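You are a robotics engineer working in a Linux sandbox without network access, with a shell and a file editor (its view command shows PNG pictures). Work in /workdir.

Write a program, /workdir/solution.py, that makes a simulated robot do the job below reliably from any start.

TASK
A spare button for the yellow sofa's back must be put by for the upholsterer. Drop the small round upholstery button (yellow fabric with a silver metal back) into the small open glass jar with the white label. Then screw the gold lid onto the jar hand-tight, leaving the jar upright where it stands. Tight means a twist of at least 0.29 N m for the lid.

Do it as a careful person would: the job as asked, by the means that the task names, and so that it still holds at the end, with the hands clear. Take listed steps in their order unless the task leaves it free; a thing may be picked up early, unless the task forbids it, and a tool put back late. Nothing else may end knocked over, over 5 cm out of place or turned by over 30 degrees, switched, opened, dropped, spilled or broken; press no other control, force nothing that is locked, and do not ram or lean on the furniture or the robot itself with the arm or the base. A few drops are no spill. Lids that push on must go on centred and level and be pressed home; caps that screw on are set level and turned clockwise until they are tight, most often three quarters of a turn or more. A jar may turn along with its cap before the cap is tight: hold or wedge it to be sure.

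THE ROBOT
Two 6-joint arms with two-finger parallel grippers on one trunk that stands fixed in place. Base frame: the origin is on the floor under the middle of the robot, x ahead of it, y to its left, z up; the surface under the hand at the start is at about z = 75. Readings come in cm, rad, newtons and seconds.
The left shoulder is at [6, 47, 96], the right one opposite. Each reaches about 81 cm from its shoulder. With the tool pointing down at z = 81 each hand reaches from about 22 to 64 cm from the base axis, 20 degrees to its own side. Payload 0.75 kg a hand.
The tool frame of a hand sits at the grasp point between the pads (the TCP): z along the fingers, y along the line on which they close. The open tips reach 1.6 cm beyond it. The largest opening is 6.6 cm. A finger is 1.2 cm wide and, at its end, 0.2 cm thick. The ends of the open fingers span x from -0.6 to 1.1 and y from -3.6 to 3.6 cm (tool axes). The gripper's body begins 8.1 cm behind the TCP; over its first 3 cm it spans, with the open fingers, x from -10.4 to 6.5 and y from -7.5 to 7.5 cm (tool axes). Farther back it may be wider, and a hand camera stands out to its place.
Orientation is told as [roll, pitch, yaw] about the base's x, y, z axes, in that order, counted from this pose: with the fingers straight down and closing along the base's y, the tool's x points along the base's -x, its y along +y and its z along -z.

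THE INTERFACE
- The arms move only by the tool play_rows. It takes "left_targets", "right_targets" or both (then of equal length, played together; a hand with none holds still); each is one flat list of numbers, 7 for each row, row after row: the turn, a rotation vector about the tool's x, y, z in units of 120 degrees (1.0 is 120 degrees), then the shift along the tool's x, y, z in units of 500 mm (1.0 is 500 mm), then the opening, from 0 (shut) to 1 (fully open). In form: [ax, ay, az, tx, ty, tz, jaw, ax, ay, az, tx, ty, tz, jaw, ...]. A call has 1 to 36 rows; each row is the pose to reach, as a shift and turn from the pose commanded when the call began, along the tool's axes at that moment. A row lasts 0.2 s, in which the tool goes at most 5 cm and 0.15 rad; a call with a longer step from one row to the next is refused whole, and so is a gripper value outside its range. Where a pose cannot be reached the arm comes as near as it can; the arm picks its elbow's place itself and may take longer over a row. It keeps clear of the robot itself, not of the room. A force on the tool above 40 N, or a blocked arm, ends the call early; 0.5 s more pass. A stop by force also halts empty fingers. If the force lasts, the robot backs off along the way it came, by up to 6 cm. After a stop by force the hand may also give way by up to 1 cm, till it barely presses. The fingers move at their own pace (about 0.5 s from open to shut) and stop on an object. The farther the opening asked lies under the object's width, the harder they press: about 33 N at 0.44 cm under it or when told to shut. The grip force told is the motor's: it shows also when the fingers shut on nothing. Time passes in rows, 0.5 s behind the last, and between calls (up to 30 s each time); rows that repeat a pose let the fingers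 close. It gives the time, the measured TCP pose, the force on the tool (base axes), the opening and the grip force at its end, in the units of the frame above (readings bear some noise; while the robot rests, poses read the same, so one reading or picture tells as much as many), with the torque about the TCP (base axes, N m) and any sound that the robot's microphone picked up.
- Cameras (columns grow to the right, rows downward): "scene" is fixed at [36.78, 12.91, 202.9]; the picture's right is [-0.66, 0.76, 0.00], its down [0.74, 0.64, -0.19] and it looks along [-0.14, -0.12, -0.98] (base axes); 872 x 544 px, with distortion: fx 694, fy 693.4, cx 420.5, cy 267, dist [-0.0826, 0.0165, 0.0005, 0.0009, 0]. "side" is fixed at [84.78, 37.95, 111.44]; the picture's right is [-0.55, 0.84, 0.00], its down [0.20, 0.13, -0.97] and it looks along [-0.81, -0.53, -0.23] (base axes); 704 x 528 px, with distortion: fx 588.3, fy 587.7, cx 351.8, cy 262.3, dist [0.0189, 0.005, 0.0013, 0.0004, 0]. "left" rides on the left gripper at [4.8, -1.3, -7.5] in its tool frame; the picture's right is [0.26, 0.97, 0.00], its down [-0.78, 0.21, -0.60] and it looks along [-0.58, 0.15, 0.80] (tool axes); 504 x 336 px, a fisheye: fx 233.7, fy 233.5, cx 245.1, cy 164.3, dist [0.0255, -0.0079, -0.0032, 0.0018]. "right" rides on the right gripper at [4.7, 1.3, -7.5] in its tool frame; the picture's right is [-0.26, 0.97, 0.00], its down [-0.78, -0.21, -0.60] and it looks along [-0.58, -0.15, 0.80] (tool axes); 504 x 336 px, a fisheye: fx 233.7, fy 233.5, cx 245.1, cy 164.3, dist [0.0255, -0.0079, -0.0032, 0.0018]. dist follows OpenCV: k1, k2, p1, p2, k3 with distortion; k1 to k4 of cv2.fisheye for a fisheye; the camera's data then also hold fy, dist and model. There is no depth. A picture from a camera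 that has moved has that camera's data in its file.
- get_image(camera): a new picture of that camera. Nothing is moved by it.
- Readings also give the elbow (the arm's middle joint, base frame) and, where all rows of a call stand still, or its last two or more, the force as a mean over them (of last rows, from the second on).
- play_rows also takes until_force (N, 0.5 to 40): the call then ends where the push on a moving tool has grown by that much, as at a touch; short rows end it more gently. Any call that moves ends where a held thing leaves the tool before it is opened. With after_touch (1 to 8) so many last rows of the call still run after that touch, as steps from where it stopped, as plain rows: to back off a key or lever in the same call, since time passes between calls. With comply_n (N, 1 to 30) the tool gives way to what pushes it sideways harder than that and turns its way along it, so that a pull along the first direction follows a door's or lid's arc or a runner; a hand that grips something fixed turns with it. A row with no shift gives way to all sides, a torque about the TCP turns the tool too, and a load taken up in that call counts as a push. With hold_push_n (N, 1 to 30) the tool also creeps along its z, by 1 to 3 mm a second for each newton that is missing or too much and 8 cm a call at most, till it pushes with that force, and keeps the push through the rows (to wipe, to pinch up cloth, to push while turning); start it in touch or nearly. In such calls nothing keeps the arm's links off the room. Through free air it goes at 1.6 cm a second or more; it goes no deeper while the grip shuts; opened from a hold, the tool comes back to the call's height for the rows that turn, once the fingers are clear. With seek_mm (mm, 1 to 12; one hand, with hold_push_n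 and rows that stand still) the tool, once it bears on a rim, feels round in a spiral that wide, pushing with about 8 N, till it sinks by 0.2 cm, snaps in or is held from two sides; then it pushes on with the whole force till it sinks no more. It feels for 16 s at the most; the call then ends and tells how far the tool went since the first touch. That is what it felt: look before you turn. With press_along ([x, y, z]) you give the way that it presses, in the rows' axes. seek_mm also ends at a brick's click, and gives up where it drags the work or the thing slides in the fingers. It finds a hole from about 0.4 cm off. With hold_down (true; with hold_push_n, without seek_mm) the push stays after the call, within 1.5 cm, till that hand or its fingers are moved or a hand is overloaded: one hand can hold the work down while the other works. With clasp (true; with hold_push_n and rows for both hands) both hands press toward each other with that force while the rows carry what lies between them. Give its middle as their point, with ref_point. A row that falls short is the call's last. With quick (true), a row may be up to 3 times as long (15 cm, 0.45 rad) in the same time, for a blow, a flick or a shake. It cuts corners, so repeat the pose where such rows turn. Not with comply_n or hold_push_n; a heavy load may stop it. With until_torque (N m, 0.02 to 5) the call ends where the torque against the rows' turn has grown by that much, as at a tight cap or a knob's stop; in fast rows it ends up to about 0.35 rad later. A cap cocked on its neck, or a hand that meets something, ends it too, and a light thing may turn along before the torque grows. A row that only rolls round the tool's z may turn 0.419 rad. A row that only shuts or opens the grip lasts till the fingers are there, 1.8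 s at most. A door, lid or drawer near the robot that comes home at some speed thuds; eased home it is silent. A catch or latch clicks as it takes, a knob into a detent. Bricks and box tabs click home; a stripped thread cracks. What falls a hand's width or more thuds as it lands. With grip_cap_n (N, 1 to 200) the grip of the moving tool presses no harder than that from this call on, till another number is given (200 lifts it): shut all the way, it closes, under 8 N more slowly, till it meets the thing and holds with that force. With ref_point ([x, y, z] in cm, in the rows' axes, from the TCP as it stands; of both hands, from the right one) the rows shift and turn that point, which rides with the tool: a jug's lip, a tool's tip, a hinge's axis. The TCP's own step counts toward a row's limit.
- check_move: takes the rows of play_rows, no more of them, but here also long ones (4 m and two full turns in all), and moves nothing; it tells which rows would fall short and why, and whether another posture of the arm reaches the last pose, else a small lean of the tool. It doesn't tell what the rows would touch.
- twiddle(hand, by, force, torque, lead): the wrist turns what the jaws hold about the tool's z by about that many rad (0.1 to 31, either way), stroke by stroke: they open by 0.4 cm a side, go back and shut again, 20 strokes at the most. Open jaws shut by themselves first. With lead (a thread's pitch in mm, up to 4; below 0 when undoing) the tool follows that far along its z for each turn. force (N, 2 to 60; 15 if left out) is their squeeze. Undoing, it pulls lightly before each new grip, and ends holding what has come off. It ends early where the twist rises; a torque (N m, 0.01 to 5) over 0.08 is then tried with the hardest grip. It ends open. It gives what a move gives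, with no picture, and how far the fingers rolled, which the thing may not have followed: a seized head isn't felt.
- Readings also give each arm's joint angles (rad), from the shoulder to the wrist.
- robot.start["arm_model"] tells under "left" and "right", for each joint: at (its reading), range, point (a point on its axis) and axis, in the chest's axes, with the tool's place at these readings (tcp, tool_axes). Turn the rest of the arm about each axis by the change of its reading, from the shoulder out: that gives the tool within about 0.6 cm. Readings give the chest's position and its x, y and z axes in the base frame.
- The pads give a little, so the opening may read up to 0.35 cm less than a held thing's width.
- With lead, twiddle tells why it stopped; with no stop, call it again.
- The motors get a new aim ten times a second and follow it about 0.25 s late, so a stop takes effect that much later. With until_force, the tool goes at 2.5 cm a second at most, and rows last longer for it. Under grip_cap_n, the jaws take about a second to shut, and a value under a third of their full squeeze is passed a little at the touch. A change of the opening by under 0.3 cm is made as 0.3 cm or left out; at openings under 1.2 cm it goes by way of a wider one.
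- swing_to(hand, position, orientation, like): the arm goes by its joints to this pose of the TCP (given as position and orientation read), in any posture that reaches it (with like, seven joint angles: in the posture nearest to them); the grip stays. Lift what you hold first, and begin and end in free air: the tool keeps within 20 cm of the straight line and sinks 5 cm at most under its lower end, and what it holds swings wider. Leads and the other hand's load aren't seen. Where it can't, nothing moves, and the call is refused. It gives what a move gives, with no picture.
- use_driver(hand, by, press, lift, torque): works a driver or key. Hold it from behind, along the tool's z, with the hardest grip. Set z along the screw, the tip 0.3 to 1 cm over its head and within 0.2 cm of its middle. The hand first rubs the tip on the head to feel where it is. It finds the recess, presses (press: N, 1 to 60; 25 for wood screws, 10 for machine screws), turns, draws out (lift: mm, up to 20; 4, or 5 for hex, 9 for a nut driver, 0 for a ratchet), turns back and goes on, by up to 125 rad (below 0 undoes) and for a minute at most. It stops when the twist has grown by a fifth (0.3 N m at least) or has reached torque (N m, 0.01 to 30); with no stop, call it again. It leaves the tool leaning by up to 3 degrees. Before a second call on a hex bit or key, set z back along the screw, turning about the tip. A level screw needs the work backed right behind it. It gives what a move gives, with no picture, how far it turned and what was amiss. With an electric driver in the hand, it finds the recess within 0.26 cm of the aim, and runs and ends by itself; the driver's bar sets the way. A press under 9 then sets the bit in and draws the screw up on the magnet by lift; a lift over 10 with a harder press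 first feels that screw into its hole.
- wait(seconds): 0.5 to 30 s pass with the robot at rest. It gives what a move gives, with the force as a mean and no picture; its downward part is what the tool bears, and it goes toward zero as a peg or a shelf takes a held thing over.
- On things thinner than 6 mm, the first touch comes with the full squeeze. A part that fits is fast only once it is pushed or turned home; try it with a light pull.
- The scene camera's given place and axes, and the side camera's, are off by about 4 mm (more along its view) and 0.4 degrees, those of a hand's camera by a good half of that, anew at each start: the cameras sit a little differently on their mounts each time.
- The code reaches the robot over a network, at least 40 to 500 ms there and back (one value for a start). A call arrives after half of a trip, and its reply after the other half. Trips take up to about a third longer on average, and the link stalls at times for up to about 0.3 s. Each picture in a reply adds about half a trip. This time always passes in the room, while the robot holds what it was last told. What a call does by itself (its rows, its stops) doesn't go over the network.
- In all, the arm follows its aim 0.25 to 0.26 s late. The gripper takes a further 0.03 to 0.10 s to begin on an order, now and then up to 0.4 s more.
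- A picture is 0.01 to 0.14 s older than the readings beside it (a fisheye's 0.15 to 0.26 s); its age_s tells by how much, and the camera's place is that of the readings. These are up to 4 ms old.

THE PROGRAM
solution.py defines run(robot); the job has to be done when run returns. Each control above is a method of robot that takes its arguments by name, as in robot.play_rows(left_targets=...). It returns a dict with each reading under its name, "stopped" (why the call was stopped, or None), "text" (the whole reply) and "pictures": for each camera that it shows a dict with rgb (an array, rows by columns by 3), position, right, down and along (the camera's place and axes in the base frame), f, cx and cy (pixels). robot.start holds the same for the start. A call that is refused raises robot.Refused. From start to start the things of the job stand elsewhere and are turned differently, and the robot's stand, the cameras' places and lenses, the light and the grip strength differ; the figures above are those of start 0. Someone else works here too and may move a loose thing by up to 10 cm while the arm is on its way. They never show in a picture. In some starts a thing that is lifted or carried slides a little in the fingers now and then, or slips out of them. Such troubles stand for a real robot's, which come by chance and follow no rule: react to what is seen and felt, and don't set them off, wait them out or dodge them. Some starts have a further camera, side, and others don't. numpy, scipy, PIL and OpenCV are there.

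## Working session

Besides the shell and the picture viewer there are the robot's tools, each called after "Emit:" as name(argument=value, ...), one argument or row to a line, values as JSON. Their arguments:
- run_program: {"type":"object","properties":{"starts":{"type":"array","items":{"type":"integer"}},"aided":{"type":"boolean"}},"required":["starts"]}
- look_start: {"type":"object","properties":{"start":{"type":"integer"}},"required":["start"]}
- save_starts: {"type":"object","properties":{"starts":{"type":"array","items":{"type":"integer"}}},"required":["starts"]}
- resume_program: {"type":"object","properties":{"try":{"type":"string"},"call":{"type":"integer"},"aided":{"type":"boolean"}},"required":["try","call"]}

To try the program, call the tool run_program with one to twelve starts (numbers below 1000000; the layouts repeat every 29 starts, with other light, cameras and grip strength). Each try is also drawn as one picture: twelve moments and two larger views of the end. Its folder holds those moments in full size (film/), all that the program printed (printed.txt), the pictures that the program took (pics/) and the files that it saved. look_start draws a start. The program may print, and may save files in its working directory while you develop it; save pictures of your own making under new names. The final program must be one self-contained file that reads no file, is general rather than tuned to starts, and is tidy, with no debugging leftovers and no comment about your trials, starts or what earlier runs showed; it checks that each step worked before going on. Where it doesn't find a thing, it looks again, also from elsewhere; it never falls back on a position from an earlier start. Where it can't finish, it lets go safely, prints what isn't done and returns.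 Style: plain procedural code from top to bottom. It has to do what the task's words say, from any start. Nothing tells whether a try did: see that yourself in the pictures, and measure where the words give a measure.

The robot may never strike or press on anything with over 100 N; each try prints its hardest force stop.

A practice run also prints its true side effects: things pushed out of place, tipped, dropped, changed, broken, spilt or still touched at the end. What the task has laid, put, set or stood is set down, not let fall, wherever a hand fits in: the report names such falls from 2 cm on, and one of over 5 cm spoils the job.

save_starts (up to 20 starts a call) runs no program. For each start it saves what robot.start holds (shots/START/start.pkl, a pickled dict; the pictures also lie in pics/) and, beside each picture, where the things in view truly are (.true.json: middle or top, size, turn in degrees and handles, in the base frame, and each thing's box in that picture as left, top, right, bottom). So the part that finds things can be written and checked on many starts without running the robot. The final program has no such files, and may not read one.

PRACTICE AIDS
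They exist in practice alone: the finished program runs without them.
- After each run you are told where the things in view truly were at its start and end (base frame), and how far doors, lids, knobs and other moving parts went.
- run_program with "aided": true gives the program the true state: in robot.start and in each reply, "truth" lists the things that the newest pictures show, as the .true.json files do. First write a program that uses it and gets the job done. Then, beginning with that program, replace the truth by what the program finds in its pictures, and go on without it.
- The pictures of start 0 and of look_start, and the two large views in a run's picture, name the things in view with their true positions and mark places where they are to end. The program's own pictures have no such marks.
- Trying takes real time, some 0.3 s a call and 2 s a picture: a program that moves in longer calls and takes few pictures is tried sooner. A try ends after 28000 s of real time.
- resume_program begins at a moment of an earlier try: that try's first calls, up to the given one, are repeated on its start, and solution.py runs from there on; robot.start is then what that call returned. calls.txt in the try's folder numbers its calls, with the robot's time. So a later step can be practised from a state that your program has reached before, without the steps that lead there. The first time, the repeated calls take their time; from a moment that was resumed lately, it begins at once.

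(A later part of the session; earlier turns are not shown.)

```bash
cd /workdir && sed -n 1,520p solution.py
```

```text
"""Drop the upholstery button into the glass jar and screw the gold lid on.

Lengths are in cm, angles in rad, forces in N. Places are in the base frame.
"""
from functools import partial

import cv2
import numpy as np
from scipy.optimize import least_squares
from scipy.spatial.transform import Rotation

HANDS = ("left", "right")
UP = np.array([0.0, 0.0, 1.0])
FLAT = np.array([1.0, 1.0, 0.0])
DEG = np.pi / 180

# The arms
TOOL_DOWN = np.diag([-1.0, 1.0, -1.0])
JOINTS = [0, 1, 3, 4, 5, 6]
# Friction holds a joint still while its aim leads it by less than these angles, back or ahead.
DEAD_BAND = np.array([[-0.12, -1.65, -0.5, -0.35, -0.45, -0.3], [0.12, 0.55, 0.5, 0.35, 0.3, 0.3]]) * DEG
STIFFNESS = np.array([60, 130, 220, 12, 37, 11])  # N m per rad
OFFSET_SPREAD = np.array([0.8, 1.0, 1.4, 2.3, 1.8, 3.2]) * DEG
WRIST = 20.0
PARK = {"left": [30.0, 42.0, 103.0], "right": [30.0, -42.0, 103.0]}
LOOKOUTS = [("left", [27.0, 12.0, 98.0]), ("right", [27.0, -12.0, 98.0])]
PLATE_FRONT, PLATE_TOP = 18.5, 83.5  # the plate that carries the arms
WORK_MIDDLE, WORK_REACH = np.array([39.0, 0.0, 0.0]), (20, 38, 0)  # the table that they can work on

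# The grippers, in their tool frame
OPENING = 6.6
TIPS = np.array([0.4, 0.0, 1.6])
FINGER_OUTLINE = np.array([[1.44, 1.59, -1.4], [0.91, 0.0, 1.6], [-0.12, 0.0, 1.6], [-1.11, 0.24, -1.4]])
GRIPPER = np.array([[x, y, -8.5] for x in (-3.0, 3.4) for y in (-7.5, -4.0, 0.0, 4.0, 7.5)]
                   + [[x, y, -4.5] for x in (-2.4, 2.9) for y in (-6.5, 6.5)] + [[0, -4, 0], [0, 4, 0]]
                   + [[6.5, 0, -8], [-7, 0, -10], [-11, 0, -10], [3.4, 0, -15], [3.4, 0, -22]])

# The things. The jar shows by the gold ring round its neck; the plain "button" lies silver side up.
BUTTON_KINDS = ("button", "face-up button")
TABLE = 75.0
JAR_TOP = TABLE + 9.3
BULK = {"jar": (3.4, JAR_TOP), "lid": (2.9, TABLE + 1.5)}  # radius and top
HEIGHT = {"ring": TABLE + 7.8, "lid": TABLE + 0.75, "lid's top": TABLE + 9.1,
          "button": TABLE + 0.5, "face-up button": TABLE + 0.9}
WIDTH = {"lid": (5.2, 6.0), "button": (0.7, 3.1), "face-up button": (0.7, 3.1), "jar": (6.18, 6.7)}
LEAST_SCORE = {"lid": 0.75, "button": 0.72, "face-up button": 0.85, "ring": 0.5}
FIRM, GENTLE = 200, 16
JAR_PINCH, DEEP_PINCH = 6.05, 6.42  # the opening asked on the jar, and the least one of a good hold
TRAVEL = JAR_TOP + 8.0
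HOLD_LEAN = 65 * DEG
STROKE, STROKE_STEPS = 60 * DEG, 8
PRESS = -6.5 * UP
TIGHT = 0.29  # N m

arms = {}
readings = {}


class Trouble(Exception):
    """A step could not be done."""


# ---------------------------------------------------------------- geometry

def unit(v):
    return v / (np.linalg.norm(v, axis=-1, keepdims=True) + 1e-12)


def turn(rotvec):
    return Rotation.from_rotvec(rotvec).as_matrix()


def turn_of(matrix):
    return Rotation.from_matrix(matrix).as_rotvec()


def leaning(azimuth, lean):
    """Tool axes with level jaws and the fingers leaning out toward the azimuth."""
    return turn(UP * azimuth) @ turn([0.0, -lean, 0.0]) @ TOOL_DOWN


def maximise(score, middle, spread, first=1500, rounds=20):
    """Population search for the best row of parameters; gives it and its score."""
    rng = np.random.default_rng(0)
    rows = middle + rng.normal(size=(first, len(middle))) * spread
    rows[0] = middle
    values = score(rows)
    for _ in range(rounds):
        best = np.argsort(-values)[:40]
        rows, values = rows[best], values[best]
        a, b, c = rng.integers(40, size=(3, 50 * len(middle)))
        new = rows[a] + (rows[b] - rows[c]) * rng.uniform(0.05, 0.8, (len(a), 1))
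        rows, values = np.vstack([rows, new]), np.r_[values, score(new)]
    return rows[values.argmax()], values.max()


# -------------------------------------------------------------------- arms

def set_up_arms(start):
    readings.clear()
    readings.update(start)
    chest, origin = np.array(start["chest axes"]).T, np.array(start["chest position"])
    for hand in HANDS:
        model = start["arm_model"][hand]
        arms[hand] = {
            "at": np.array(model["at"])[JOINTS],
            "range": np.array(model["range"])[JOINTS],
            "points": np.array(model["point"])[JOINTS] @ chest.T + origin,
            "axes": unit(np.array(model["axis"])[JOINTS] @ chest.T),
            "tcp": chest @ model["tcp"] + origin,
            "tool": turn(turn_of(chest @ np.array(model["tool_axes"]).T)),
            "aim": read_pose(hand),  # the pose that the motors were last told
            "band": DEAD_BAND,       # as learnt on the way
            "lead": np.zeros(6),     # where each joint's aim lies in that band
            "jaw": 1.0,
            "load": None,            # what it carries, and the pose at which it was taken
            "offset": np.zeros(6),   # the true joint angles less the read ones
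            "sightings": [],         # what the offsets are learnt from
            "mount": np.zeros(3),    # the hand camera's true place, seen from the given one
        }


def forward(hand, angles):
    """TCP, tool axes and Jacobian at these joint angles."""
    arm = arms[hand]
    turns = turn(arm["axes"] * (angles - arm["at"])[:, None])
    rot, shift, axes, points = np.eye(3), np.zeros(3), [], []
    for axis, point, joint in zip(arm["axes"], arm["points"], turns):
        axes.append(rot @ axis)
        points.append(rot @ point + shift)
        shift = shift + rot @ (point - joint @ point)
        rot = rot @ joint
    tcp = rot @ arm["tcp"] + shift
    return tcp, rot @ arm["tool"], np.vstack([np.cross(axes, tcp - points).T, np.transpose(axes)])


def inverse(hand, place, axes, angles=None):
    """Joint angles for a pose, near the given ones or the present ones."""
    if angles is None:
        angles = np.array(readings[hand + "_joint angles"])[JOINTS]
    weight = np.array([1, 1, 1, 20, 20, 20])
    for _ in range(60):
        tcp, tool, jacobian = forward(hand, angles)
        miss = weight * np.r_[place - tcp, turn_of(axes @ tool.T)]
        if np.abs(miss).max() < 1e-3:
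            break
        jacobian = jacobian * weight[:, None]
        step = np.linalg.solve(jacobian.T @ jacobian + 0.05 * np.eye(6), jacobian.T @ miss)
        angles = angles + step * min(1.0, 0.4 / np.abs(step).max())
    return angles


def read_pose(hand):
    axes = Rotation.from_euler("xyz", readings[hand + "_orientation"]).as_matrix() @ TOOL_DOWN
    return np.array(readings[hand + "_position"], float), axes


def joints(hand):
    return inverse(hand, *read_pose(hand)) + arms[hand]["offset"]


def pose(hand):
    """The true TCP and tool axes."""
    return forward(hand, joints(hand))[:2]


def shoulder(hand):
    return arms[hand]["points"][1]


def bearing(hand, place):
    away = place - shoulder(hand)
    return np.arctan2(away[1], away[0])


def holds(hand, kind):
    return WIDTH[kind][0] < readings[hand + "_grip_width"] < WIDTH[kind][1] and arms[hand]["jaw"] < 1


def send(robot, hand, aims, **options):
    """Play motor aims as rows; gives the reason if the call ended early."""
    arm = arms[hand]
    place, axes = arm["aim"]
    rows = []
    for to_place, to_axes in aims:
        rows += [*(turn_of(axes.T @ to_axes) / (120 * DEG)), *(axes.T @ (to_place - place) / 50), arm["jaw"]]
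    reply = robot.play_rows(**{hand + "_targets": [float(v) for v in rows]}, **options)
    readings.update(reply)
    stopped = reply["stopped"] or ("out of reach" if "out of reach" in reply["text"] else None)
    arm["aim"] = read_pose(hand) if stopped else aims[-1]
    for carrier in HANDS:
        load = arms[carrier]["load"]
        if load and not holds(carrier, load[0]):
            arms[carrier]["load"] = None
            raise Trouble(f"the {load[0]} is not in the fingers")
    return stopped


def follow(robot, hand, poses, push=None):
    """Lead the tool through true poses across the joints' dead bands; in touch, exert the force `push`."""
    arm = arms[hand]
    angles, lead, aims = joints(hand), arm["lead"], [arm["aim"]]
    for place, axes in poses:
        wanted = inverse(hand, place, axes, angles)
        lead, angles = np.clip(lead + 15 * (wanted - angles), *arm["band"]), wanted
        strain = 0.0 if push is None else push @ forward(hand, angles)[2][:3] / 100 / STIFFNESS
        if push is not None and push[2] < 0:
            lead[1] = arm["band"][1, 1]
        aims += line(aims[-1], forward(hand, angles - arm["offset"] + lead + strain), 4.8, 0.145)
    for first in range(1, len(aims), 36):
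        stopped = send(robot, hand, aims[first:first + 36])
        if stopped:
            break
    found = inverse(hand, *arm["aim"]) + arm["offset"] - joints(hand) - (0 if stopped else strain)
    if push is None and not stopped:
        learn_band(arm, lead, found)
    arm["lead"] = np.clip(found, *arm["band"])
    return stopped


def learn_band(arm, lead, found):
    """Shift each edge at which a joint was driven toward the lead that it really took."""
    driven = arm["band"] == lead
    band = np.clip(arm["band"] + 0.7 * driven * (found - lead), DEAD_BAND - 0.8 * DEG, DEAD_BAND + 0.8 * DEG)
    width, usual = band[1] - band[0], DEAD_BAND[1] - DEAD_BAND[0]
    excess = width - np.clip(width, 0.6 * usual, 1.4 * usual)
    arm["band"] = band + driven[::-1] * [excess, -excess]


def line(start, end, step=2.5, turn_step=0.1):
    """Poses along the straight way from one pose to another."""
    way, swing = end[0] - start[0], turn_of(end[1] @ start[1].T)
    count = int(max(np.linalg.norm(way) / step, np.linalg.norm(swing) / turn_step)) + 1
    return [(start[0] + way * k / count, turn(swing * k / count) @ start[1]) for k in range(1, count + 1)]


def move(robot, hand, place, axes, within=None, step=2.5, tries=6):
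    """Go straight to a pose; with `within`, correct until the TCP is that near. Gives the miss."""
    for _ in range(tries if within else 1):
        follow(robot, hand, line(pose(hand), (place, axes), step) + [(place, axes)] * 2)
        at, tool = pose(hand)
        miss = max(np.linalg.norm(at - place), 5 * np.linalg.norm(turn_of(tool @ axes.T)))
        if within and miss < within:
            break
    return miss


def descend(robot, hand, place, axes, within):
    """Come down to a place in ever shorter steps, each of which makes good the last one's drift."""
    for _ in range(8):
        height = pose(hand)[0][2] - place[2]
        move(robot, hand, place + max(0.0, 0.5 * height - 0.15) * UP, axes, step=0.6)
        miss = pose(hand)[0] - place
        if miss[2] < 0.12 and np.linalg.norm(miss[:2]) < within:
            return
        if readings[hand + "_force"][2] > 14:
            return


def set_jaws(robot, hand, width, **options):
    """Open or shut the fingers; gives the opening that they reach."""
    arms[hand]["jaw"] = width / OPENING
    send(robot, hand, [arms[hand]["aim"]], **options)
    return readings[hand + "_grip_width"]


def posture(hand, place, axes):
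    """Joint angles for a pose with the elbow up and the wrist bent forward."""
    angles = inverse(hand, place, axes, np.array([bearing(hand, place), 0.6, 1.2, 0.0, 1.0, 0.0]))
    if angles[4] < 0:
        angles[3:] = angles[3] + np.pi, -angles[4], angles[5] + np.pi
    return (angles + np.pi) % (2 * np.pi) - np.pi


def swing(robot, hand, place, axes):
    """Go by the joints from one pose in free air to another, never straightening the wrist."""
    for _ in range(2):
        first, last = joints(hand), posture(hand, place, axes)
        floor = [-np.inf, -np.inf, min(pose(hand)[0][2], place[2])]
        count = max(len(line(pose(hand), (place, axes))), int(np.abs(last - first).max() / 0.12))
        poses = [forward(hand, angles) for angles in np.linspace(first, last, count + 1)[1:]]
        stopped = follow(robot, hand, [(np.maximum(at, floor), tool) for at, tool, _ in poses])
        if np.linalg.norm(pose(hand)[0] - place) < 4:
            return
        if stopped and "left the tool" not in stopped:
            break
    raise Trouble(f"the {hand} arm was stopped on its way")


def awkwardness(hand, place, axes, **obstacles):
    """Zero for an easy pose; grows near full stretch, a straight wrist, limits, the plate and obstacles."""
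    stretch = np.linalg.norm(place - WRIST * axes[:, 2] - shoulder(hand))
    if stretch > 60:
        return 10 * stretch
    angles = posture(hand, place, axes) / DEG
    corners = place + GRIPPER @ axes.T
    room = np.maximum(corners[:, 0] - PLATE_FRONT, corners[:, 2] - PLATE_TOP).min()
    for name, middle in obstacles.items():
        radius, top = BULK[name]
        aside = np.linalg.norm((corners - middle)[:, :2], axis=1) - radius
        room = min(room, np.maximum(aside, corners[:, 2] - top).min())
    excess = [(stretch - 53) / 2, 2 * (stretch - 56), (30 - angles[4]) / 6,
              (np.abs(angles).max() - 145) / 5, 2 * (3 - room)]
    return (np.maximum(excess, 0) ** 2).sum()


# ----------------------------------------------------------------- cameras

def project(view, points):
    """Pixel columns and rows of points of the base frame."""
    x, y, z = np.moveaxis(((points - view["place"]) @ view["axes"]).astype(np.float32), -1, 0)
    k = [float(v) for v in view["dist"]]
    if view["model"] == "fisheye":
        r = np.hypot(x, y) + 1e-9
        a = np.arctan2(r, z)
        scale = a * (1 + a**2 * (k[0] + a**2 * (k[1] + a**2 * (k[2] + a**2 * k[3])))) / r
        u, v = x * scale, y * scale
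    else:
        x, y = x / np.maximum(z, 1e-3), y / np.maximum(z, 1e-3)
        r2 = np.minimum(x * x + y * y, 2.0)
        scale = 1 + r2 * (k[0] + r2 * (k[1] + r2 * k[4]))
        u = x * scale + 2 * k[2] * x * y + k[3] * (r2 + 2 * x * x)
        v = y * scale + 2 * k[3] * x * y + k[2] * (r2 + 2 * y * y)
    return np.float32(view["cx"] + view["f"] * u), np.float32(view["cy"] + view["fy"] * v)


def sample(view, image, points):
    """The image's values at a table of points; NaN where nothing shows."""
    return cv2.remap(image, *project(view, points), cv2.INTER_LINEAR, borderValue=(np.nan,) * 4)


def make_view(name, picture):
    """A picture with its camera's pose and three layers: yellowness, brightness, glare."""
    view = {"fy": picture["f"], "dist": np.zeros(5), "model": "radial", **picture}
    view["place"] = np.array(picture["position"], float)
    view["axes"] = np.array([picture["right"], picture["down"], picture["along"]], float).T
    view["rgb"] = rgb = picture["rgb"].astype(np.float32, order="C") + 8
    if name in HANDS:
        (read_tcp, read_tool), (tcp, tool) = read_pose(name), pose(name)
        view["place"] = tcp + tool @ ((view["place"] - read_tcp) @ read_tool + arms[name]["mount"])
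        view["axes"] = tool @ read_tool.T @ view["axes"]
        if arms[name]["load"]:
            # Blank out the carried button, whose rim looks like the jar's ring.
            tips = tcp + tool @ TIPS
            radius = 1.7 * view["f"] / np.linalg.norm(tips - view["place"])
            cv2.circle(rgb, [int(v) for v in project(view, tips)], int(radius), (np.nan,) * 3, -1)
    view["layers"] = np.dstack([np.log(rgb) @ np.float32([-0.5, 1.5, -1]), np.log(rgb.mean(axis=2)),
                                np.clip((rgb[..., :2].min(axis=2) - 235) / 15, 0, 1)])
    return view


def look(robot, name):
    return make_view(name, robot.get_image(camera=name)["pictures"][name])


def calibrate_camera(hand, view):
    """Find the hand camera's true place from the outline of the open fingers."""
    tcp, tool = pose(hand)
    points, normals = [], []
    for side in (-1, 1):
        outline = (FINGER_OUTLINE + [0, readings[hand + "_grip_width"] / 2, 0]) * [1, side, 1] @ tool.T + tcp
        for a, b in zip(outline, outline[1:]):
            points.append(np.linspace(a, b, 14)[1:-1])
            normals.append(side * unit(np.cross(points[-1] - view["place"], b - a)))
    points, normals, shift = np.vstack(points), np.vstack(normals), np.zeros(3)
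    for gap, spread in ((0.25, 0.3), (0.06, 0.08)):
        grey = cv2.GaussianBlur(view["rgb"].mean(axis=2), (0, 0), 12 * gap)

        def score(rows):
            outer, inner = (sample(view, grey, points + out * normals - rows[:, None]) for out in (gap, -gap))
            return np.nan_to_num(np.tanh((outer - inner) / 100)).mean(axis=1)

        shift, value = maximise(score, shift, spread, 400, 12)
    if value > 0.3:
        arms[hand]["mount"] += tool.T @ shift


# ---------------------------------------------------------- finding things

# Each thing shows round edges with yellow on one side. An edge is the outline of a thin
# hoop: radius, height over the thing's middle, half width, +1 if the yellow lies inside
# it or -1 if outside, how wide the yellow is, and the arc that shows (degrees from the
# side that faces the camera).
EDGES = {
    "button": [(1.20, -0.10, 0.20, 1, 0.16, -180, 180), (1.08, 0.15, 0.0, -1, 0.16, -180, 180)],
    "face-up button": [(1.10, 0.0, 0.25, 1, 0.5, -180, 180)],
    "ring": [(2.68, 0.0, 0.165, 1, 0.15, -180, 180), (2.68, 0.0, 0.165, -1, 0.15, -180, 180)],
    "lid": [(2.78, 0.65, 0.10, 1, 0.7, 75, 285), (2.83, -0.70, 0.05, 1, 0.7, -70, 70)],
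    "lid's top": [(2.74, 0.69, 0.10, 1, 0.7, 80, 280), (2.79, 0.74, 0.0, -1, 0.7, -80, 80)],
    "lid from above": [(2.74, 0.69, 0.10, 1, 0.7, 80, 280), (2.79, 0.74, 0.0, -1, 0.7, -80, 80),
                       (2.89, -0.76, 0.0, 1, 0.7, -60, 60)],
    "lid from below": [(2.855, -0.75, 0.0, 1, 0.7, 75, 285), (2.66, -0.75, 0.0, 1, 0.7, -110, 110),
                       (2.82, 0.70, 0.05, 1, 0.7, -55, 55)],
}


def edge_points(view, kind, middles, axis, spacing):
    """For each middle, points along the edges and their normals away from the yellow; also its widths."""
    toward = view["place"] - middles
    front = unit(toward - np.outer(toward @ axis, axis))[:, None]
    side = np.cross(axis, front)
    points, normals, widths = [], [], []
    for radius, height, half, sign, width, first, last in EDGES[kind]:
        angle = np.arange(first + spacing / 2, last, spacing)[:, None] * DEG
        spoke = front * np.cos(angle) + side * np.sin(angle)
        hoop = middles[:, None] + height * axis + radius * spoke
        normal = sign * np.sign(toward[0] @ axis) * unit(np.cross(hoop - view["place"], np.cross(axis, spoke)))
        points.append(hoop + half * np.sqrt(1 - 0.55 * (normal @ axis)**2)[..., None] * normal)
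        normals.append(normal)
        widths.append(np.full_like(angle, width))
    return np.concatenate(points, axis=1), np.concatenate(normals, axis=1), np.vstack(widths)


def contrast(view, image, inside, outside):
    """How much yellower and how much brighter the inner points are; glare on the gold counts as yellow."""
    a, b = sample(view, image, inside), sample(view, image, outside)
    step = a - b
    glare = np.where(a[..., 2] > 0, a[..., 2] * step[..., 1], -np.inf)
    return np.nan_to_num(np.maximum(step[..., 0], glare)), np.nan_to_num(step[..., 1])


def search(view, kind, around, reach):
    """The best place of an upright thing within `reach` along x, y and z, and a score of up to 1."""
    grid = np.meshgrid(*(np.arange(-r, r + 0.1, 0.25) for r in reach))
    middles = around + np.stack(grid, axis=-1).reshape(-1, 3)
    blur = max(0.5, 0.08 * view["f"] / np.linalg.norm(around - view["place"]))
    image = cv2.GaussianBlur(view["layers"], (0, 0), blur)
    gap = 0.6 if kind == "lid" else 0.35
    for spacing, keep in ((45, 400), (10, 1)):
        scores = []
        for part in np.array_split(middles, len(middles) // 10000 + 1):
            points, normals, widths = edge_points(view, kind, part, UP, spacing)
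            steps = contrast(view, image, points - np.minimum(gap, widths) * normals, points + gap * normals)[0]
            # A thin band must stand out on both sides; glare from the silver weakens the button's outer one.
            if kind == "ring":
                steps = 2 * np.minimum(*np.split(steps, 2, axis=1))
            elif kind == "button":
                outer, inner = np.split(steps, 2, axis=1)
                steps = np.minimum(3 * outer + 0.1, 1.5 * inner)
            scores.append(np.clip(steps / 0.25, -0.3, 1).mean(axis=1))
        scores = np.concatenate(scores)
        middles = middles[np.argsort(-scores)[:keep]]
    return middles[0], scores.max()


def fit(view, kind, middle):
    """A thing's middle and axis by its colour, from a near guess; also the share of its edges that show."""
    axis = UP
    for gap, share in ((0.2, 1.0), (0.1, 0.3), (0.06, 0.1)):
        distance = np.linalg.norm(middle - view["place"])
        gap = max(gap, 1.2 * distance / view["f"])
        image = cv2.GaussianBlur(view["layers"], (0, 0), 0.6 * gap * view["f"] / distance)
        points, normals, widths = edge_points(view, kind, middle[None], axis, 4)
        pairs = [points[0] - middle + out * normals[0] for out in (-np.minimum(gap, widths), gap)]
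        along = unit(middle - view["place"])
        across = unit(np.cross(along, axis))
        depth = along * 0.3 * distance / EDGES[kind][0][0]
        shifts = np.array([across, np.cross(along, across), depth]) * 0.3 * share
        tilts = np.array([across, np.cross(axis, across)]) * 0.04 * share**0.5

        def steps(rows):
            rot = np.swapaxes(turn(rows[:, 3:] @ tilts), 1, 2)
            yellow, light = contrast(view, image, *[p @ rot + (middle + rows[:, :3] @ shifts)[:, None] for p in pairs])
            return np.maximum(yellow, -0.05) + 0.15 * np.tanh(np.abs(light) / 0.5)

        def score(rows):
            return np.tanh(steps(rows) / 0.4).mean(axis=1) - 0.001 * (rows**2).sum(axis=1)

        best = maximise(score, np.zeros(5), 1.0, 400, 12)[0]
        seen = (steps(best[None]) > 0.07).mean()
        middle, axis = middle + best[:3] @ shifts, turn(best[3:] @ tilts) @ axis
    return middle, axis, seen


def sharpen(view, kind, middle, axis):
    """Pull a fitted thing onto the steepest changes of colour; also gives how well they agree."""
    rgb = cv2.GaussianBlur(view["rgb"], (0, 0), 0.5)
    across = np.linspace(-0.3, 0.3, 41)
    for window in np.geomspace(0.14, 0.05, 20):
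        points, normals = (table[0] for table in edge_points(view, kind, middle[None], axis, 4)[:2])
        inner, outer = (sample(view, rgb, points[:, None] + (across + out)[:, None] * normals[:, None])
                        for out in (-0.04, 0.04))
        change = np.nan_to_num(np.linalg.norm(outer - inner, axis=-1)) + 0.01
        pull = change**4 * np.exp(-0.5 * (across / window)**2)
        pull /= pull.sum(axis=1, keepdims=True)
        miss = pull @ across
        trust = np.tanh((pull * change).sum(axis=1) / 25)**2 / (1 + (2 * miss / window)**2)
        slopes = np.c_[normals, np.cross(points - middle, normals)]
        step = np.linalg.solve(slopes.T * trust @ slopes + 0.01 * np.eye(6), slopes.T * trust @ miss)
        middle, axis = middle + step[:3], turn(step[3:] - (step[3:] @ axis) * axis) @ axis
    yellow = contrast(view, view["layers"], points[None] - 0.1 * normals, points[None] + 0.1 * normals)[0]
    return middle, axis, np.mean(trust + np.tanh(yellow / 0.4)) / 2


def measure(view, kind, middle, least=0.55):
    """A thing's middle and axis in a close picture, from a near guess."""
    middle, axis, seen = fit(view, kind, middle)
    ray = middle - view["place"]
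    if kind == "face-up button":
        # It lies aslant, so its size tells little about how far off it is.
        middle, axis = middle + (HEIGHT[kind] - middle[2]) * ray / ray[2], UP
    elif kind != "button":
        fits = [sharpen(view, kind, middle + 0.04 * k * ray, axis) for k in range(-2, 3)]
        middle, axis, _ = max(fits, key=lambda found: found[2])
    if kind == "ring":
        # Its shading makes the ring look a little flatter than it is.
        axis = unit(axis + 0.05 * (unit(ray) @ axis) * unit(ray))
    if seen < least or axis[2] < np.cos(25 * DEG):
        raise Trouble(f"the {kind} does not show where it should")
    return middle, axis


# ---------------------------------------------------------------- planning

def grip_place(kind, middle, axes):
    """Where the TCP goes to pinch a thing, with the fingertips just over its underside."""
    outward = axes[:, 2] * FLAT
    height = TABLE - HEIGHT[kind] + (0.2 if kind == "lid" else 0.1) + 0.7 * np.linalg.norm(outward)
    return middle + (0.6 if kind == "lid" else 0.8) * outward + height * UP - axes @ TIPS
```

```bash
cd /workdir && sed -n 520,1000p solution.py
```

```text
def drop_place(jar, axes):
    return jar + (JAR_TOP - HEIGHT["ring"] + 0.3) * UP - axes @ TIPS


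def hold_place(jar, axes, short):
    """Where the TCP goes to pinch the jar's body, with the tips `short` of its middle."""
    return jar - 3.2 * UP - short * unit(axes[:, 2] * FLAT) - axes @ TIPS


def backed_off(place, axes, height):
    """A place on the way in, so much higher up, from which the hand camera sees the goal."""
    back = UP - 2 * axes[:, 2]
    return place + height * back / back[2]


def overhead(place, axes):
    return backed_off(place, axes, 6.0) * FLAT + TRAVEL * UP


def approach_cost(hand, place, axes, **obstacles):
    stops = (place, backed_off(place, axes, 6.0), overhead(place, axes))
    return max(awkwardness(hand, stop, axes, **obstacles) for stop in stops)


def best_azimuth(hand, lean, middle, place_of, **obstacles):
    """The cost and tool axes of the easiest side from which to come in at this lean."""
    options = []
    for offset in np.arange(-120, 121, 15) * DEG:
        axes = leaning(bearing(hand, middle) + offset, lean)
        options.append((approach_cost(hand, place_of(middle, axes), axes, **obstacles) + 0.3 * offset**2, axes))
    return min(options, key=lambda option: option[0])


def plan_button(kind, button, jar, lid):
    """The hand for the button, with its axes for picking and for dropping."""
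    options = []
    for hand in HANDS:
        for lean in np.array([5, 15, 25, 35, 45]) * DEG:
            pick_cost, pick = best_azimuth(hand, lean, button, partial(grip_place, kind), jar=jar, lid=lid)
            drop_cost, drop = best_azimuth(hand, lean, jar, drop_place)
            options.append((pick_cost + drop_cost + 8 * (lean - 15 * DEG)**2, hand, pick, drop))
    return min(options, key=lambda option: option[0])[1:]


def plan_lid(lid, jar):
    """Which hand turns and which holds, and how both lean so that they stay apart."""
    turner, holder = sorted(HANDS, key=lambda hand: np.linalg.norm(lid - shoulder(hand)))
    holds = bearing(holder, jar) + np.arange(-90, 91, 5) * DEG
    hold_costs = [approach_cost(holder, hold_place(jar, axes, 0.0), axes)
                  for axes in (leaning(azimuth, HOLD_LEAN) for azimuth in holds)]
    turns = bearing(turner, jar) + np.arange(-90, 91, 10) * DEG
    options = []
    for lean in np.arange(25, 56, 5) * DEG:
        pick_cost, pick = best_azimuth(turner, lean, lid, partial(grip_place, "lid"), jar=jar)
        costs = np.array([awkwardness(turner, grip_place("lid", jar + 3.0 * UP, axes), axes)
                          for axes in (leaning(azimuth, lean) for azimuth in turns)])
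        for middle in turns[3:-3]:
            within = np.abs(turns - middle) < STROKE / 2 + DEG
            for hold, hold_cost in zip(holds, hold_costs):
                crowding = max(0.0, 125 - np.arccos(np.cos(turns[within] - hold).max()) / DEG)
                cost = pick_cost + costs[within].max() + hold_cost + 0.1 * crowding**2 + 10 * lean**2
                options.append((cost, pick, leaning(middle + STROKE / 2, lean), leaning(hold, HOLD_LEAN)))
    return (turner, holder, *min(options, key=lambda option: option[0])[1:])


# ------------------------------------------------------- looking and moving

def withdraw(robot, hand, height=TRAVEL):
    """Back out the way in and rise to the height."""
    place, axes = pose(hand)
    if place[2] < height - 2:
        back = backed_off(place, axes, min(6.0, height - place[2])), axes
        follow(robot, hand, line((place, axes), back, 1.5) + line(back, (back[0] * FLAT + height * UP, axes)))


def park(robot, hand):
    """Let go and move aside. The jaws open fully only up high, as they may stand in the jar's mouth."""
    if arms[hand]["jaw"] < 1:
        set_jaws(robot, hand, min(OPENING, readings[hand + "_grip_width"] + 0.9))
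    withdraw(robot, hand)
    arms[hand]["jaw"] = 1.0
    swing(robot, hand, np.array(PARK[hand]), TOOL_DOWN)


def relax(robot, hand):
    """Take the strain out of the joints, so that the hand neither creeps nor springs away."""
    low, high = arms[hand]["band"]
    arms[hand]["lead"] = low + (high - low) * [0.5, 0.65, 0.5, 0.5, 0.5, 0.5]
    follow(robot, hand, [pose(hand)], push=np.zeros(3))


def locate(robot, *kinds):
    """Where a thing lies, and as which kind it shows: by the scene camera, else by the hands' from above."""
    for camera, lookout in [("scene", None)] + LOOKOUTS:
        if lookout:
            swing(robot, camera, np.array(lookout), TOOL_DOWN)
            move(robot, camera, np.array(lookout), TOOL_DOWN)
        view = look(robot, camera)
        if lookout:
            park(robot, camera)
        for kind in kinds:
            place, score = search(view, kind, WORK_MIDDLE + HEIGHT[kind] * UP, WORK_REACH)
            if score > LEAST_SCORE[kind]:
                return place, kind
    raise Trouble(f"the {kinds[0]} is nowhere to be seen")


def sighted(hand, offset):
    """Each sighting under these joint offsets: x, y, height over where it should be, and tilt."""
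    rows = []
    for kind, angles, middle, axis in arms[hand]["sightings"]:
        tcp, tool, _ = forward(hand, angles + offset)
        rows.append([*(tcp + tool @ middle - HEIGHT[kind] * UP), *(tool @ axis)[:2]])
    return np.array(rows)


def learn_offsets(hand, kind, middle, axis):
    """Fit the joints' offsets so that all things seen stand upright, at their height and in one place.

    Gives the newly seen middle as it lies under these offsets.
    """
    arm = arms[hand]
    tcp, tool = pose(hand)
    arm["sightings"].append((kind, joints(hand) - arm["offset"], (middle - tcp) @ tool, axis @ tool))
    stayed = np.linalg.norm(np.diff(sighted(hand, arm["offset"])[:, :2], axis=0), axis=1) < 2.0

    def misfit(offset):
        rows = sighted(hand, offset)
        wander = np.diff(rows[:, :2], axis=0)[stayed]
        return np.r_[wander.ravel() / 0.15, rows[:, 2] / 0.2, rows[:, 3:].ravel() / DEG, offset / OFFSET_SPREAD]

    arm["offset"] = least_squares(misfit, arm["offset"], loss="soft_l1", x_scale=DEG, xtol=1e-3).x
    return sighted(hand, arm["offset"])[-1, :3] + HEIGHT[kind] * UP


def see(robot, hand, kind, guess):
    """The middle and axis of a thing that stands on the table, by the hand's camera."""
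    view = look(robot, hand)
    middle = search(view, kind, guess, (3.5, 3.5, 1.5))[0]
    if kind == "lid":
        middle, axis = measure(view, "lid from above", fit(view, kind, middle)[0], 0.5)
    else:
        middle, axis = measure(view, kind, middle, 0.35 if arms[hand]["load"] else 0.55)
    if np.linalg.norm(middle - guess) > 4:
        raise Trouble(f"the {kind} is not where it was seen")
    return middle, axis


def home_in(robot, hand, kind, middle, axes, stops):
    """Come nearer stop by stop, looking at each until the thing stays where it was seen."""
    for offset, steady in stops:
        for _ in range(4):
            move(robot, hand, middle + offset, axes, within=0.6, tries=2)
            before = middle
            middle, axis = see(robot, hand, kind, before)
            if kind in ("ring", "lid") and not arms[hand]["load"]:
                middle = learn_offsets(hand, kind, middle, axis)
            if np.linalg.norm(middle - before) < steady:
                break
        if np.linalg.norm(middle - before) > 1.5:
            raise Trouble(f"the {kind} does not stay in one place")
    return middle


def survey_jar(robot, hand, jar, axes):
    """Look into the jar's mouth along the fingers; gives the middle of its ring."""
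    offset = -8.0 * axes[:, 2]
    swing(robot, hand, (jar + offset) * FLAT + TRAVEL * UP, axes)
    return home_in(robot, hand, "ring", jar, axes, [(offset, 1.0)])


def pick_up(robot, hand, kind, middle, axes, lift_to):
    """Pinch a thing that lies on the table and lift it."""
    offset = grip_place(kind, np.zeros(3), axes)
    withdraw(robot, hand)
    swing(robot, hand, overhead(middle + offset, axes), axes)
    stops = [(backed_off(offset, axes, height), steady) for height, steady in ((6.0, 1.5), (3.0, 0.25))]
    middle = home_in(robot, hand, kind, middle, axes, stops)
    set_jaws(robot, hand, min(OPENING, WIDTH[kind][1] + 1.3))
    descend(robot, hand, middle + offset + 1.7 * UP, axes, 0.2)
    descend(robot, hand, middle + offset, axes, 0.2)
    found = measure(look(robot, hand), "lid from above" if kind == "lid" else kind, middle, 0.4)[0]
    if np.linalg.norm(found - middle) > 0.7:
        raise Trouble(f"the {kind} is not between the fingers")
    if kind != "lid":
        # Only fingertips that touch the table get well round the button's low rim.
        follow(robot, hand, [(middle + offset, axes)] * 3, push=-1.5 * UP)
    set_jaws(robot, hand, 0.0, grip_cap_n=FIRM if kind == "lid" else GENTLE)
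    arms[hand]["load"] = kind, *pose(hand)
    move(robot, hand, pose(hand)[0] + 2.0 * UP, pose(hand)[1], step=1.0)
    withdraw(robot, hand, lift_to)


# -------------------------------------------------------------- the button

def button_lies_in(robot, jar):
    """Whether the scene camera shows the button on the jar's floor, either way up."""
    view, floor = look(robot, "scene"), jar * FLAT + (TABLE + 1.0) * UP
    return any(search(view, kind, floor, (2.0, 2.0, 0))[1] > 0.55 for kind in BUTTON_KINDS)


def drop_button(robot):
    jar, lid = locate(robot, "ring")[0], locate(robot, "lid")[0]
    button, kind = locate(robot, *BUTTON_KINDS)
    if np.linalg.norm((button - jar)[:2]) < BULK["jar"][0] - 0.7:
        return
    hand, pick, drop = plan_button(kind, button, jar, lid)
    ring = survey_jar(robot, hand, jar, drop)
    offset = drop_place(np.zeros(3), drop)
    # Carried low, the button does not roll far if it slips out.
    over_jar = ring + offset + 2.8 * UP
    pick_up(robot, hand, kind, button, pick, over_jar[2])
    swing(robot, hand, over_jar, drop)
    ring = home_in(robot, hand, "ring", ring, drop, [(offset + 1.5 * UP, 0.4)])
    descend(robot, hand, ring + offset, drop, 0.2)
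    arms[hand]["load"] = None
    park(robot, hand)
    if not button_lies_in(robot, jar):
        raise Trouble("the button does not show in the jar")


# --------------------------------------------------------- holding the jar

def stand_by_jar(robot, hand, jar, axes):
    """Bring the open fingers before the jar's body; gives the middle of its ring."""
    jar = survey_jar(robot, hand, jar, turn(20 * DEG * axes[:, 1]) @ axes)
    stops = [(hold_place(np.zeros(3), axes, short), steady) for short, steady in ((6.0, 1.0), (3.2, 0.8))]
    return home_in(robot, hand, "ring", jar, axes, stops)


def pinch_jar(robot, hand, jar, axes):
    """The jar is about as wide as the jaws open: pinch it as near its middle as the tips get."""
    jar = see(robot, hand, "ring", jar)[0]
    move(robot, hand, hold_place(jar, axes, 2.4), axes, within=0.15, step=0.5, tries=3)
    move(robot, hand, hold_place(jar, axes, 1.5), axes, step=0.3)
    for _ in range(4):
        move(robot, hand, hold_place(jar, axes, 0.5), axes, step=0.2)
        set_jaws(robot, hand, JAR_PINCH, grip_cap_n=FIRM)
        relax(robot, hand)
        jar = see(robot, hand, "ring", jar)[0]
        if holds(hand, "jar"):
            return jar
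        set_jaws(robot, hand, OPENING)
    raise Trouble("the jar could not be held")


def deepen_pinch(robot, hand, axes):
    """Where the jar has crept toward the fingertips, push them on again; the other hand must steady it."""
    outward = unit(axes[:, 2] * FLAT)
    for _ in range(3):
        width = readings[hand + "_grip_width"]
        if width > DEEP_PINCH:
            return
        goal = pose(hand)[0] + 1.7 * (OPENING - width) * outward, axes
        set_jaws(robot, hand, OPENING)
        follow(robot, hand, line(pose(hand), goal, 0.1) + [goal] * 3, push=1.5 * outward)
        set_jaws(robot, hand, JAR_PINCH)
        relax(robot, hand)
    if not holds(hand, "jar"):
        raise Trouble("the jar has slipped from the fingers")


def release_jar(robot, hand):
    set_jaws(robot, hand, OPENING)
    place, axes = pose(hand)
    move(robot, hand, place - 4.0 * unit(axes[:, 2] * FLAT), axes, step=0.4)


# ----------------------------------------------------------------- the lid

def seat_lid(robot, turner, holder, ring, level, axes):
    """Centre the lid over the jar's neck by the holder's camera and set it on.

    `ring` is the ring as the holder sees it; `level` is where the turner's TCP would
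    be with the lid's middle on that of the ring. Gives the turner's axes.
    """
    swing(robot, turner, level * FLAT + TRAVEL * UP, axes)
    away, drift = unit(pose(holder)[1][:, 2] * FLAT), np.zeros(3)
    for nudge in (0.0, 0.0, 0.15, -0.15, 0.3, -0.3):
        estimates = []
        for height in (4.8, 4.0, 3.4):
            descend(robot, turner, level + height * UP, axes, 0.15)
            view, place = look(robot, holder), pose(turner)[0]
            ring = measure(view, "ring", ring)[0]
            lid = search(view, "lid from below", ring + place - level, (1.5, 1.5, 1.0))[0]
            lid, axis = measure(view, "lid from below", lid)
            estimates.append(place - (lid - ring))
            level = np.mean(estimates[-2:], axis=0)
            if axis[2] < np.cos(2.5 * DEG) and height > 3.5:
                axes = turn(np.cross(axis, UP)) @ axes
                estimates.clear()
        goal = level + nudge * away
        descend(robot, turner, goal + 2.7 * UP, axes, 0.1)
        move(robot, turner, goal - drift + 1.7 * UP, axes, step=0.15)
        follow(robot, turner, [pose(turner)] * 3, push=-3.0 * UP)
        if pose(turner)[0][2] - level[2] < 1.8:
            arms[turner]["load"] = None
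            return axes
        drift += 0.7 * (pose(turner)[0] - goal) * FLAT
    raise Trouble("the lid does not go onto the jar's neck")


def see_lid_on_jar(robot, hand, guess):
    """The lid's middle by the hand's camera. Its size, its height and the guess vote on how far off it is."""
    view = look(robot, hand)
    ray = measure(view, "lid's top", guess, 0.5)[0] - view["place"]
    by_height = (HEIGHT["lid's top"] - view["place"][2]) / ray[2]
    by_guess = (guess - view["place"]) @ ray / (ray @ ray)
    return view["place"] + np.median([1.0, by_height, by_guess]) * ray


def release_lid(robot, hand):
    relax(robot, hand)
    set_jaws(robot, hand, OPENING)
    move(robot, hand, pose(hand)[0] + 2.2 * UP, pose(hand)[1], step=1.0)


def regrip_lid(robot, hand, lid, axes):
    """Let go of the lid, swing back and take it anew; gives its middle."""
    offset = grip_place("lid", np.zeros(3), axes)
    for height in (2.5, 3.0, 4.0, 2.5):
        release_lid(robot, hand)
        move(robot, hand, lid + backed_off(offset, axes, height), axes)
        try:
            lid = see_lid_on_jar(robot, hand, lid)
        except Trouble:
            continue
        descend(robot, hand, lid + offset + 1.6 * UP, axes, 0.25)
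        descend(robot, hand, lid + offset, axes, 0.2)
        set_jaws(robot, hand, 0.0)
        if holds(hand, "lid") and np.linalg.norm(pose(hand)[0] - lid - offset) < 0.6:
            return lid
    raise Trouble("the lid could not be gripped again")


def is_tight(twists):
    """Whether the lid has stopped dead, or has gone on resisting with more than the twist asked for."""
    resisting = sum(twist > TIGHT + 0.04 for twist in twists[-5:])
    return resisting >= 3 or (resisting == 2 and twists[-1] > 2 * TIGHT)


def turn_stroke(robot, turner, holder, lid, axes, drag, twists):
    """Turn the lid clockwise in steps and note its twist, until a grip slides or it is tight; gives the torques."""
    place, width, torques = pose(turner)[0], readings[holder + "_grip_width"], []
    for step in range(STROKE_STEPS):
        turns = turn(np.outer(step + np.array([0.5, 1.0, 1.0]), -UP * STROKE / STROKE_STEPS))
        poses = [(lid + rot @ (place - lid), rot @ axes) for rot in turns]
        if follow(robot, turner, poses, push=PRESS) or np.linalg.norm(pose(turner)[0] - poses[-1][0]) > 0.7:
            break
        torques.append(readings[turner + "_torque"][2])
        twists.append(torques[-1] - drag[step])
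        if is_tight(twists) or readings[holder + "_grip_width"] < width - 0.15:
            break
    return torques


def screw_lid(robot, turner, holder, axes, first, hold):
    """Turn the lid stroke by stroke until it is tight; gives its middle."""
    lid = pose(turner)[0] - grip_place("lid", np.zeros(3), first)
    lid = see_lid_on_jar(robot, turner, lid * FLAT + HEIGHT["lid's top"] * UP)
    free_strokes, twists = [], []
    for _ in range(12):
        follow(robot, turner, [pose(turner)] * 2, push=PRESS)
        deepen_pinch(robot, holder, hold)
        place, tool = pose(turner)
        # The arm's own friction shows in the torque: the first, free strokes tell how much.
        drag = np.median(free_strokes[:3], axis=0) if free_strokes else np.full(STROKE_STEPS, 0.25)
        torques = turn_stroke(robot, turner, holder, lid, axes, drag, twists)
        if len(torques) == STROKE_STEPS:
            free_strokes.append(torques)
        relax(robot, turner)
        follow(robot, turner, [pose(turner)] * 2, push=PRESS)
        if not is_tight(twists):
            deepen_pinch(robot, holder, hold)
        lid[:2] = (pose(turner)[0] + pose(turner)[1] @ tool.T @ (lid - place))[:2]
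        if is_tight(twists):
            if len(twists) * STROKE / STROKE_STEPS < np.pi:
                raise Trouble("the lid jams before it is down")
            return lid
        lid, axes = regrip_lid(robot, turner, lid, first), first
    raise Trouble("the lid does not come tight")


def put_lid_on(robot):
    """Hold the jar with one hand and set the lid on with the other; gives the hands and their axes."""
    jar, lid = locate(robot, "ring")[0], locate(robot, "lid")[0]
    turner, holder, pick, first, hold = plan_lid(lid, jar)
    ring = stand_by_jar(robot, holder, jar, hold)
    jar = survey_jar(robot, turner, jar, turn(-STROKE * UP) @ first)
    survey_jar(robot, turner, jar, first)
    survey = len(arms[turner]["sightings"]) - 1
    pick_up(robot, turner, "lid", lid, pick, TRAVEL)
    jar = sighted(turner, arms[turner]["offset"])[survey, :3] + HEIGHT["ring"] * UP
    held = pinch_jar(robot, holder, ring, hold)
    axes = seat_lid(robot, turner, holder, held, grip_place("lid", jar + held - ring, first), first)
    return turner, holder, axes, first, hold


def leave_jar(robot, turner, holder, lid, axes):
    """Let go of the closed jar and see that it stands."""
    release_jar(robot, holder)
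    release_lid(robot, turner)
    move(robot, turner, backed_off(grip_place("lid", lid, axes), axes, 3.0), axes)
    if np.linalg.norm(see_lid_on_jar(robot, turner, lid) - lid) > 2.0:
        raise Trouble("the jar has moved as it was let go")


# ----------------------------------------------------------------- the job

def put_back(robot, hand):
    """Set what the hand carries down where it was taken."""
    _, place, axes = arms[hand]["load"]
    move(robot, hand, pose(hand)[0] * FLAT + TRAVEL * UP, pose(hand)[1], step=1.0)
    swing(robot, hand, place * FLAT + TRAVEL * UP, axes)
    descend(robot, hand, place, axes, 0.5)
    arms[hand]["load"] = None


def clear_hands(robot):
    """Let go of the jar, put back what is carried and park both arms."""
    for hand in sorted(HANDS, key=lambda hand: (arms[hand]["load"] is not None, not holds(hand, "jar"))):
        for _ in range(3):
            try:
                if holds(hand, "jar"):
                    release_jar(robot, hand)
                if arms[hand]["load"]:
                    put_back(robot, hand)
                park(robot, hand)
                break
            except (Trouble, robot.Refused) as trouble:
                print(f"The {hand} hand is not clear: {trouble}.")


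def persist(robot, step):
    """Do a step; after a trouble, clear the hands and begin it anew from a fresh look."""
    for _ in range(5):
        try:
            return step(robot)
        except (Trouble, robot.Refused) as trouble:
            print(f"Trying again: {trouble}.")
            clear_hands(robot)
    return step(robot)


def run(robot):
    set_up_arms(robot.start)
    for hand in HANDS:
        calibrate_camera(hand, make_view(hand, robot.start["pictures"][hand]))
    clear_hands(robot)
    try:
        lacking = "the button is not in the jar and the lid is not on"
        persist(robot, drop_button)
        lacking = "the lid is not on the jar"
        turner, holder, axes, first, hold = persist(robot, put_lid_on)
        lacking = "the lid is not screwed tight"
        lid = screw_lid(robot, turner, holder, axes, first, hold)
        lacking = "the closed jar is not seen standing in its place"
        leave_jar(robot, turner, holder, lid, first)
    except (Trouble, robot.Refused) as trouble:
        print(f"Not done: {lacking} ({trouble}).")
    clear_hands(robot)
```

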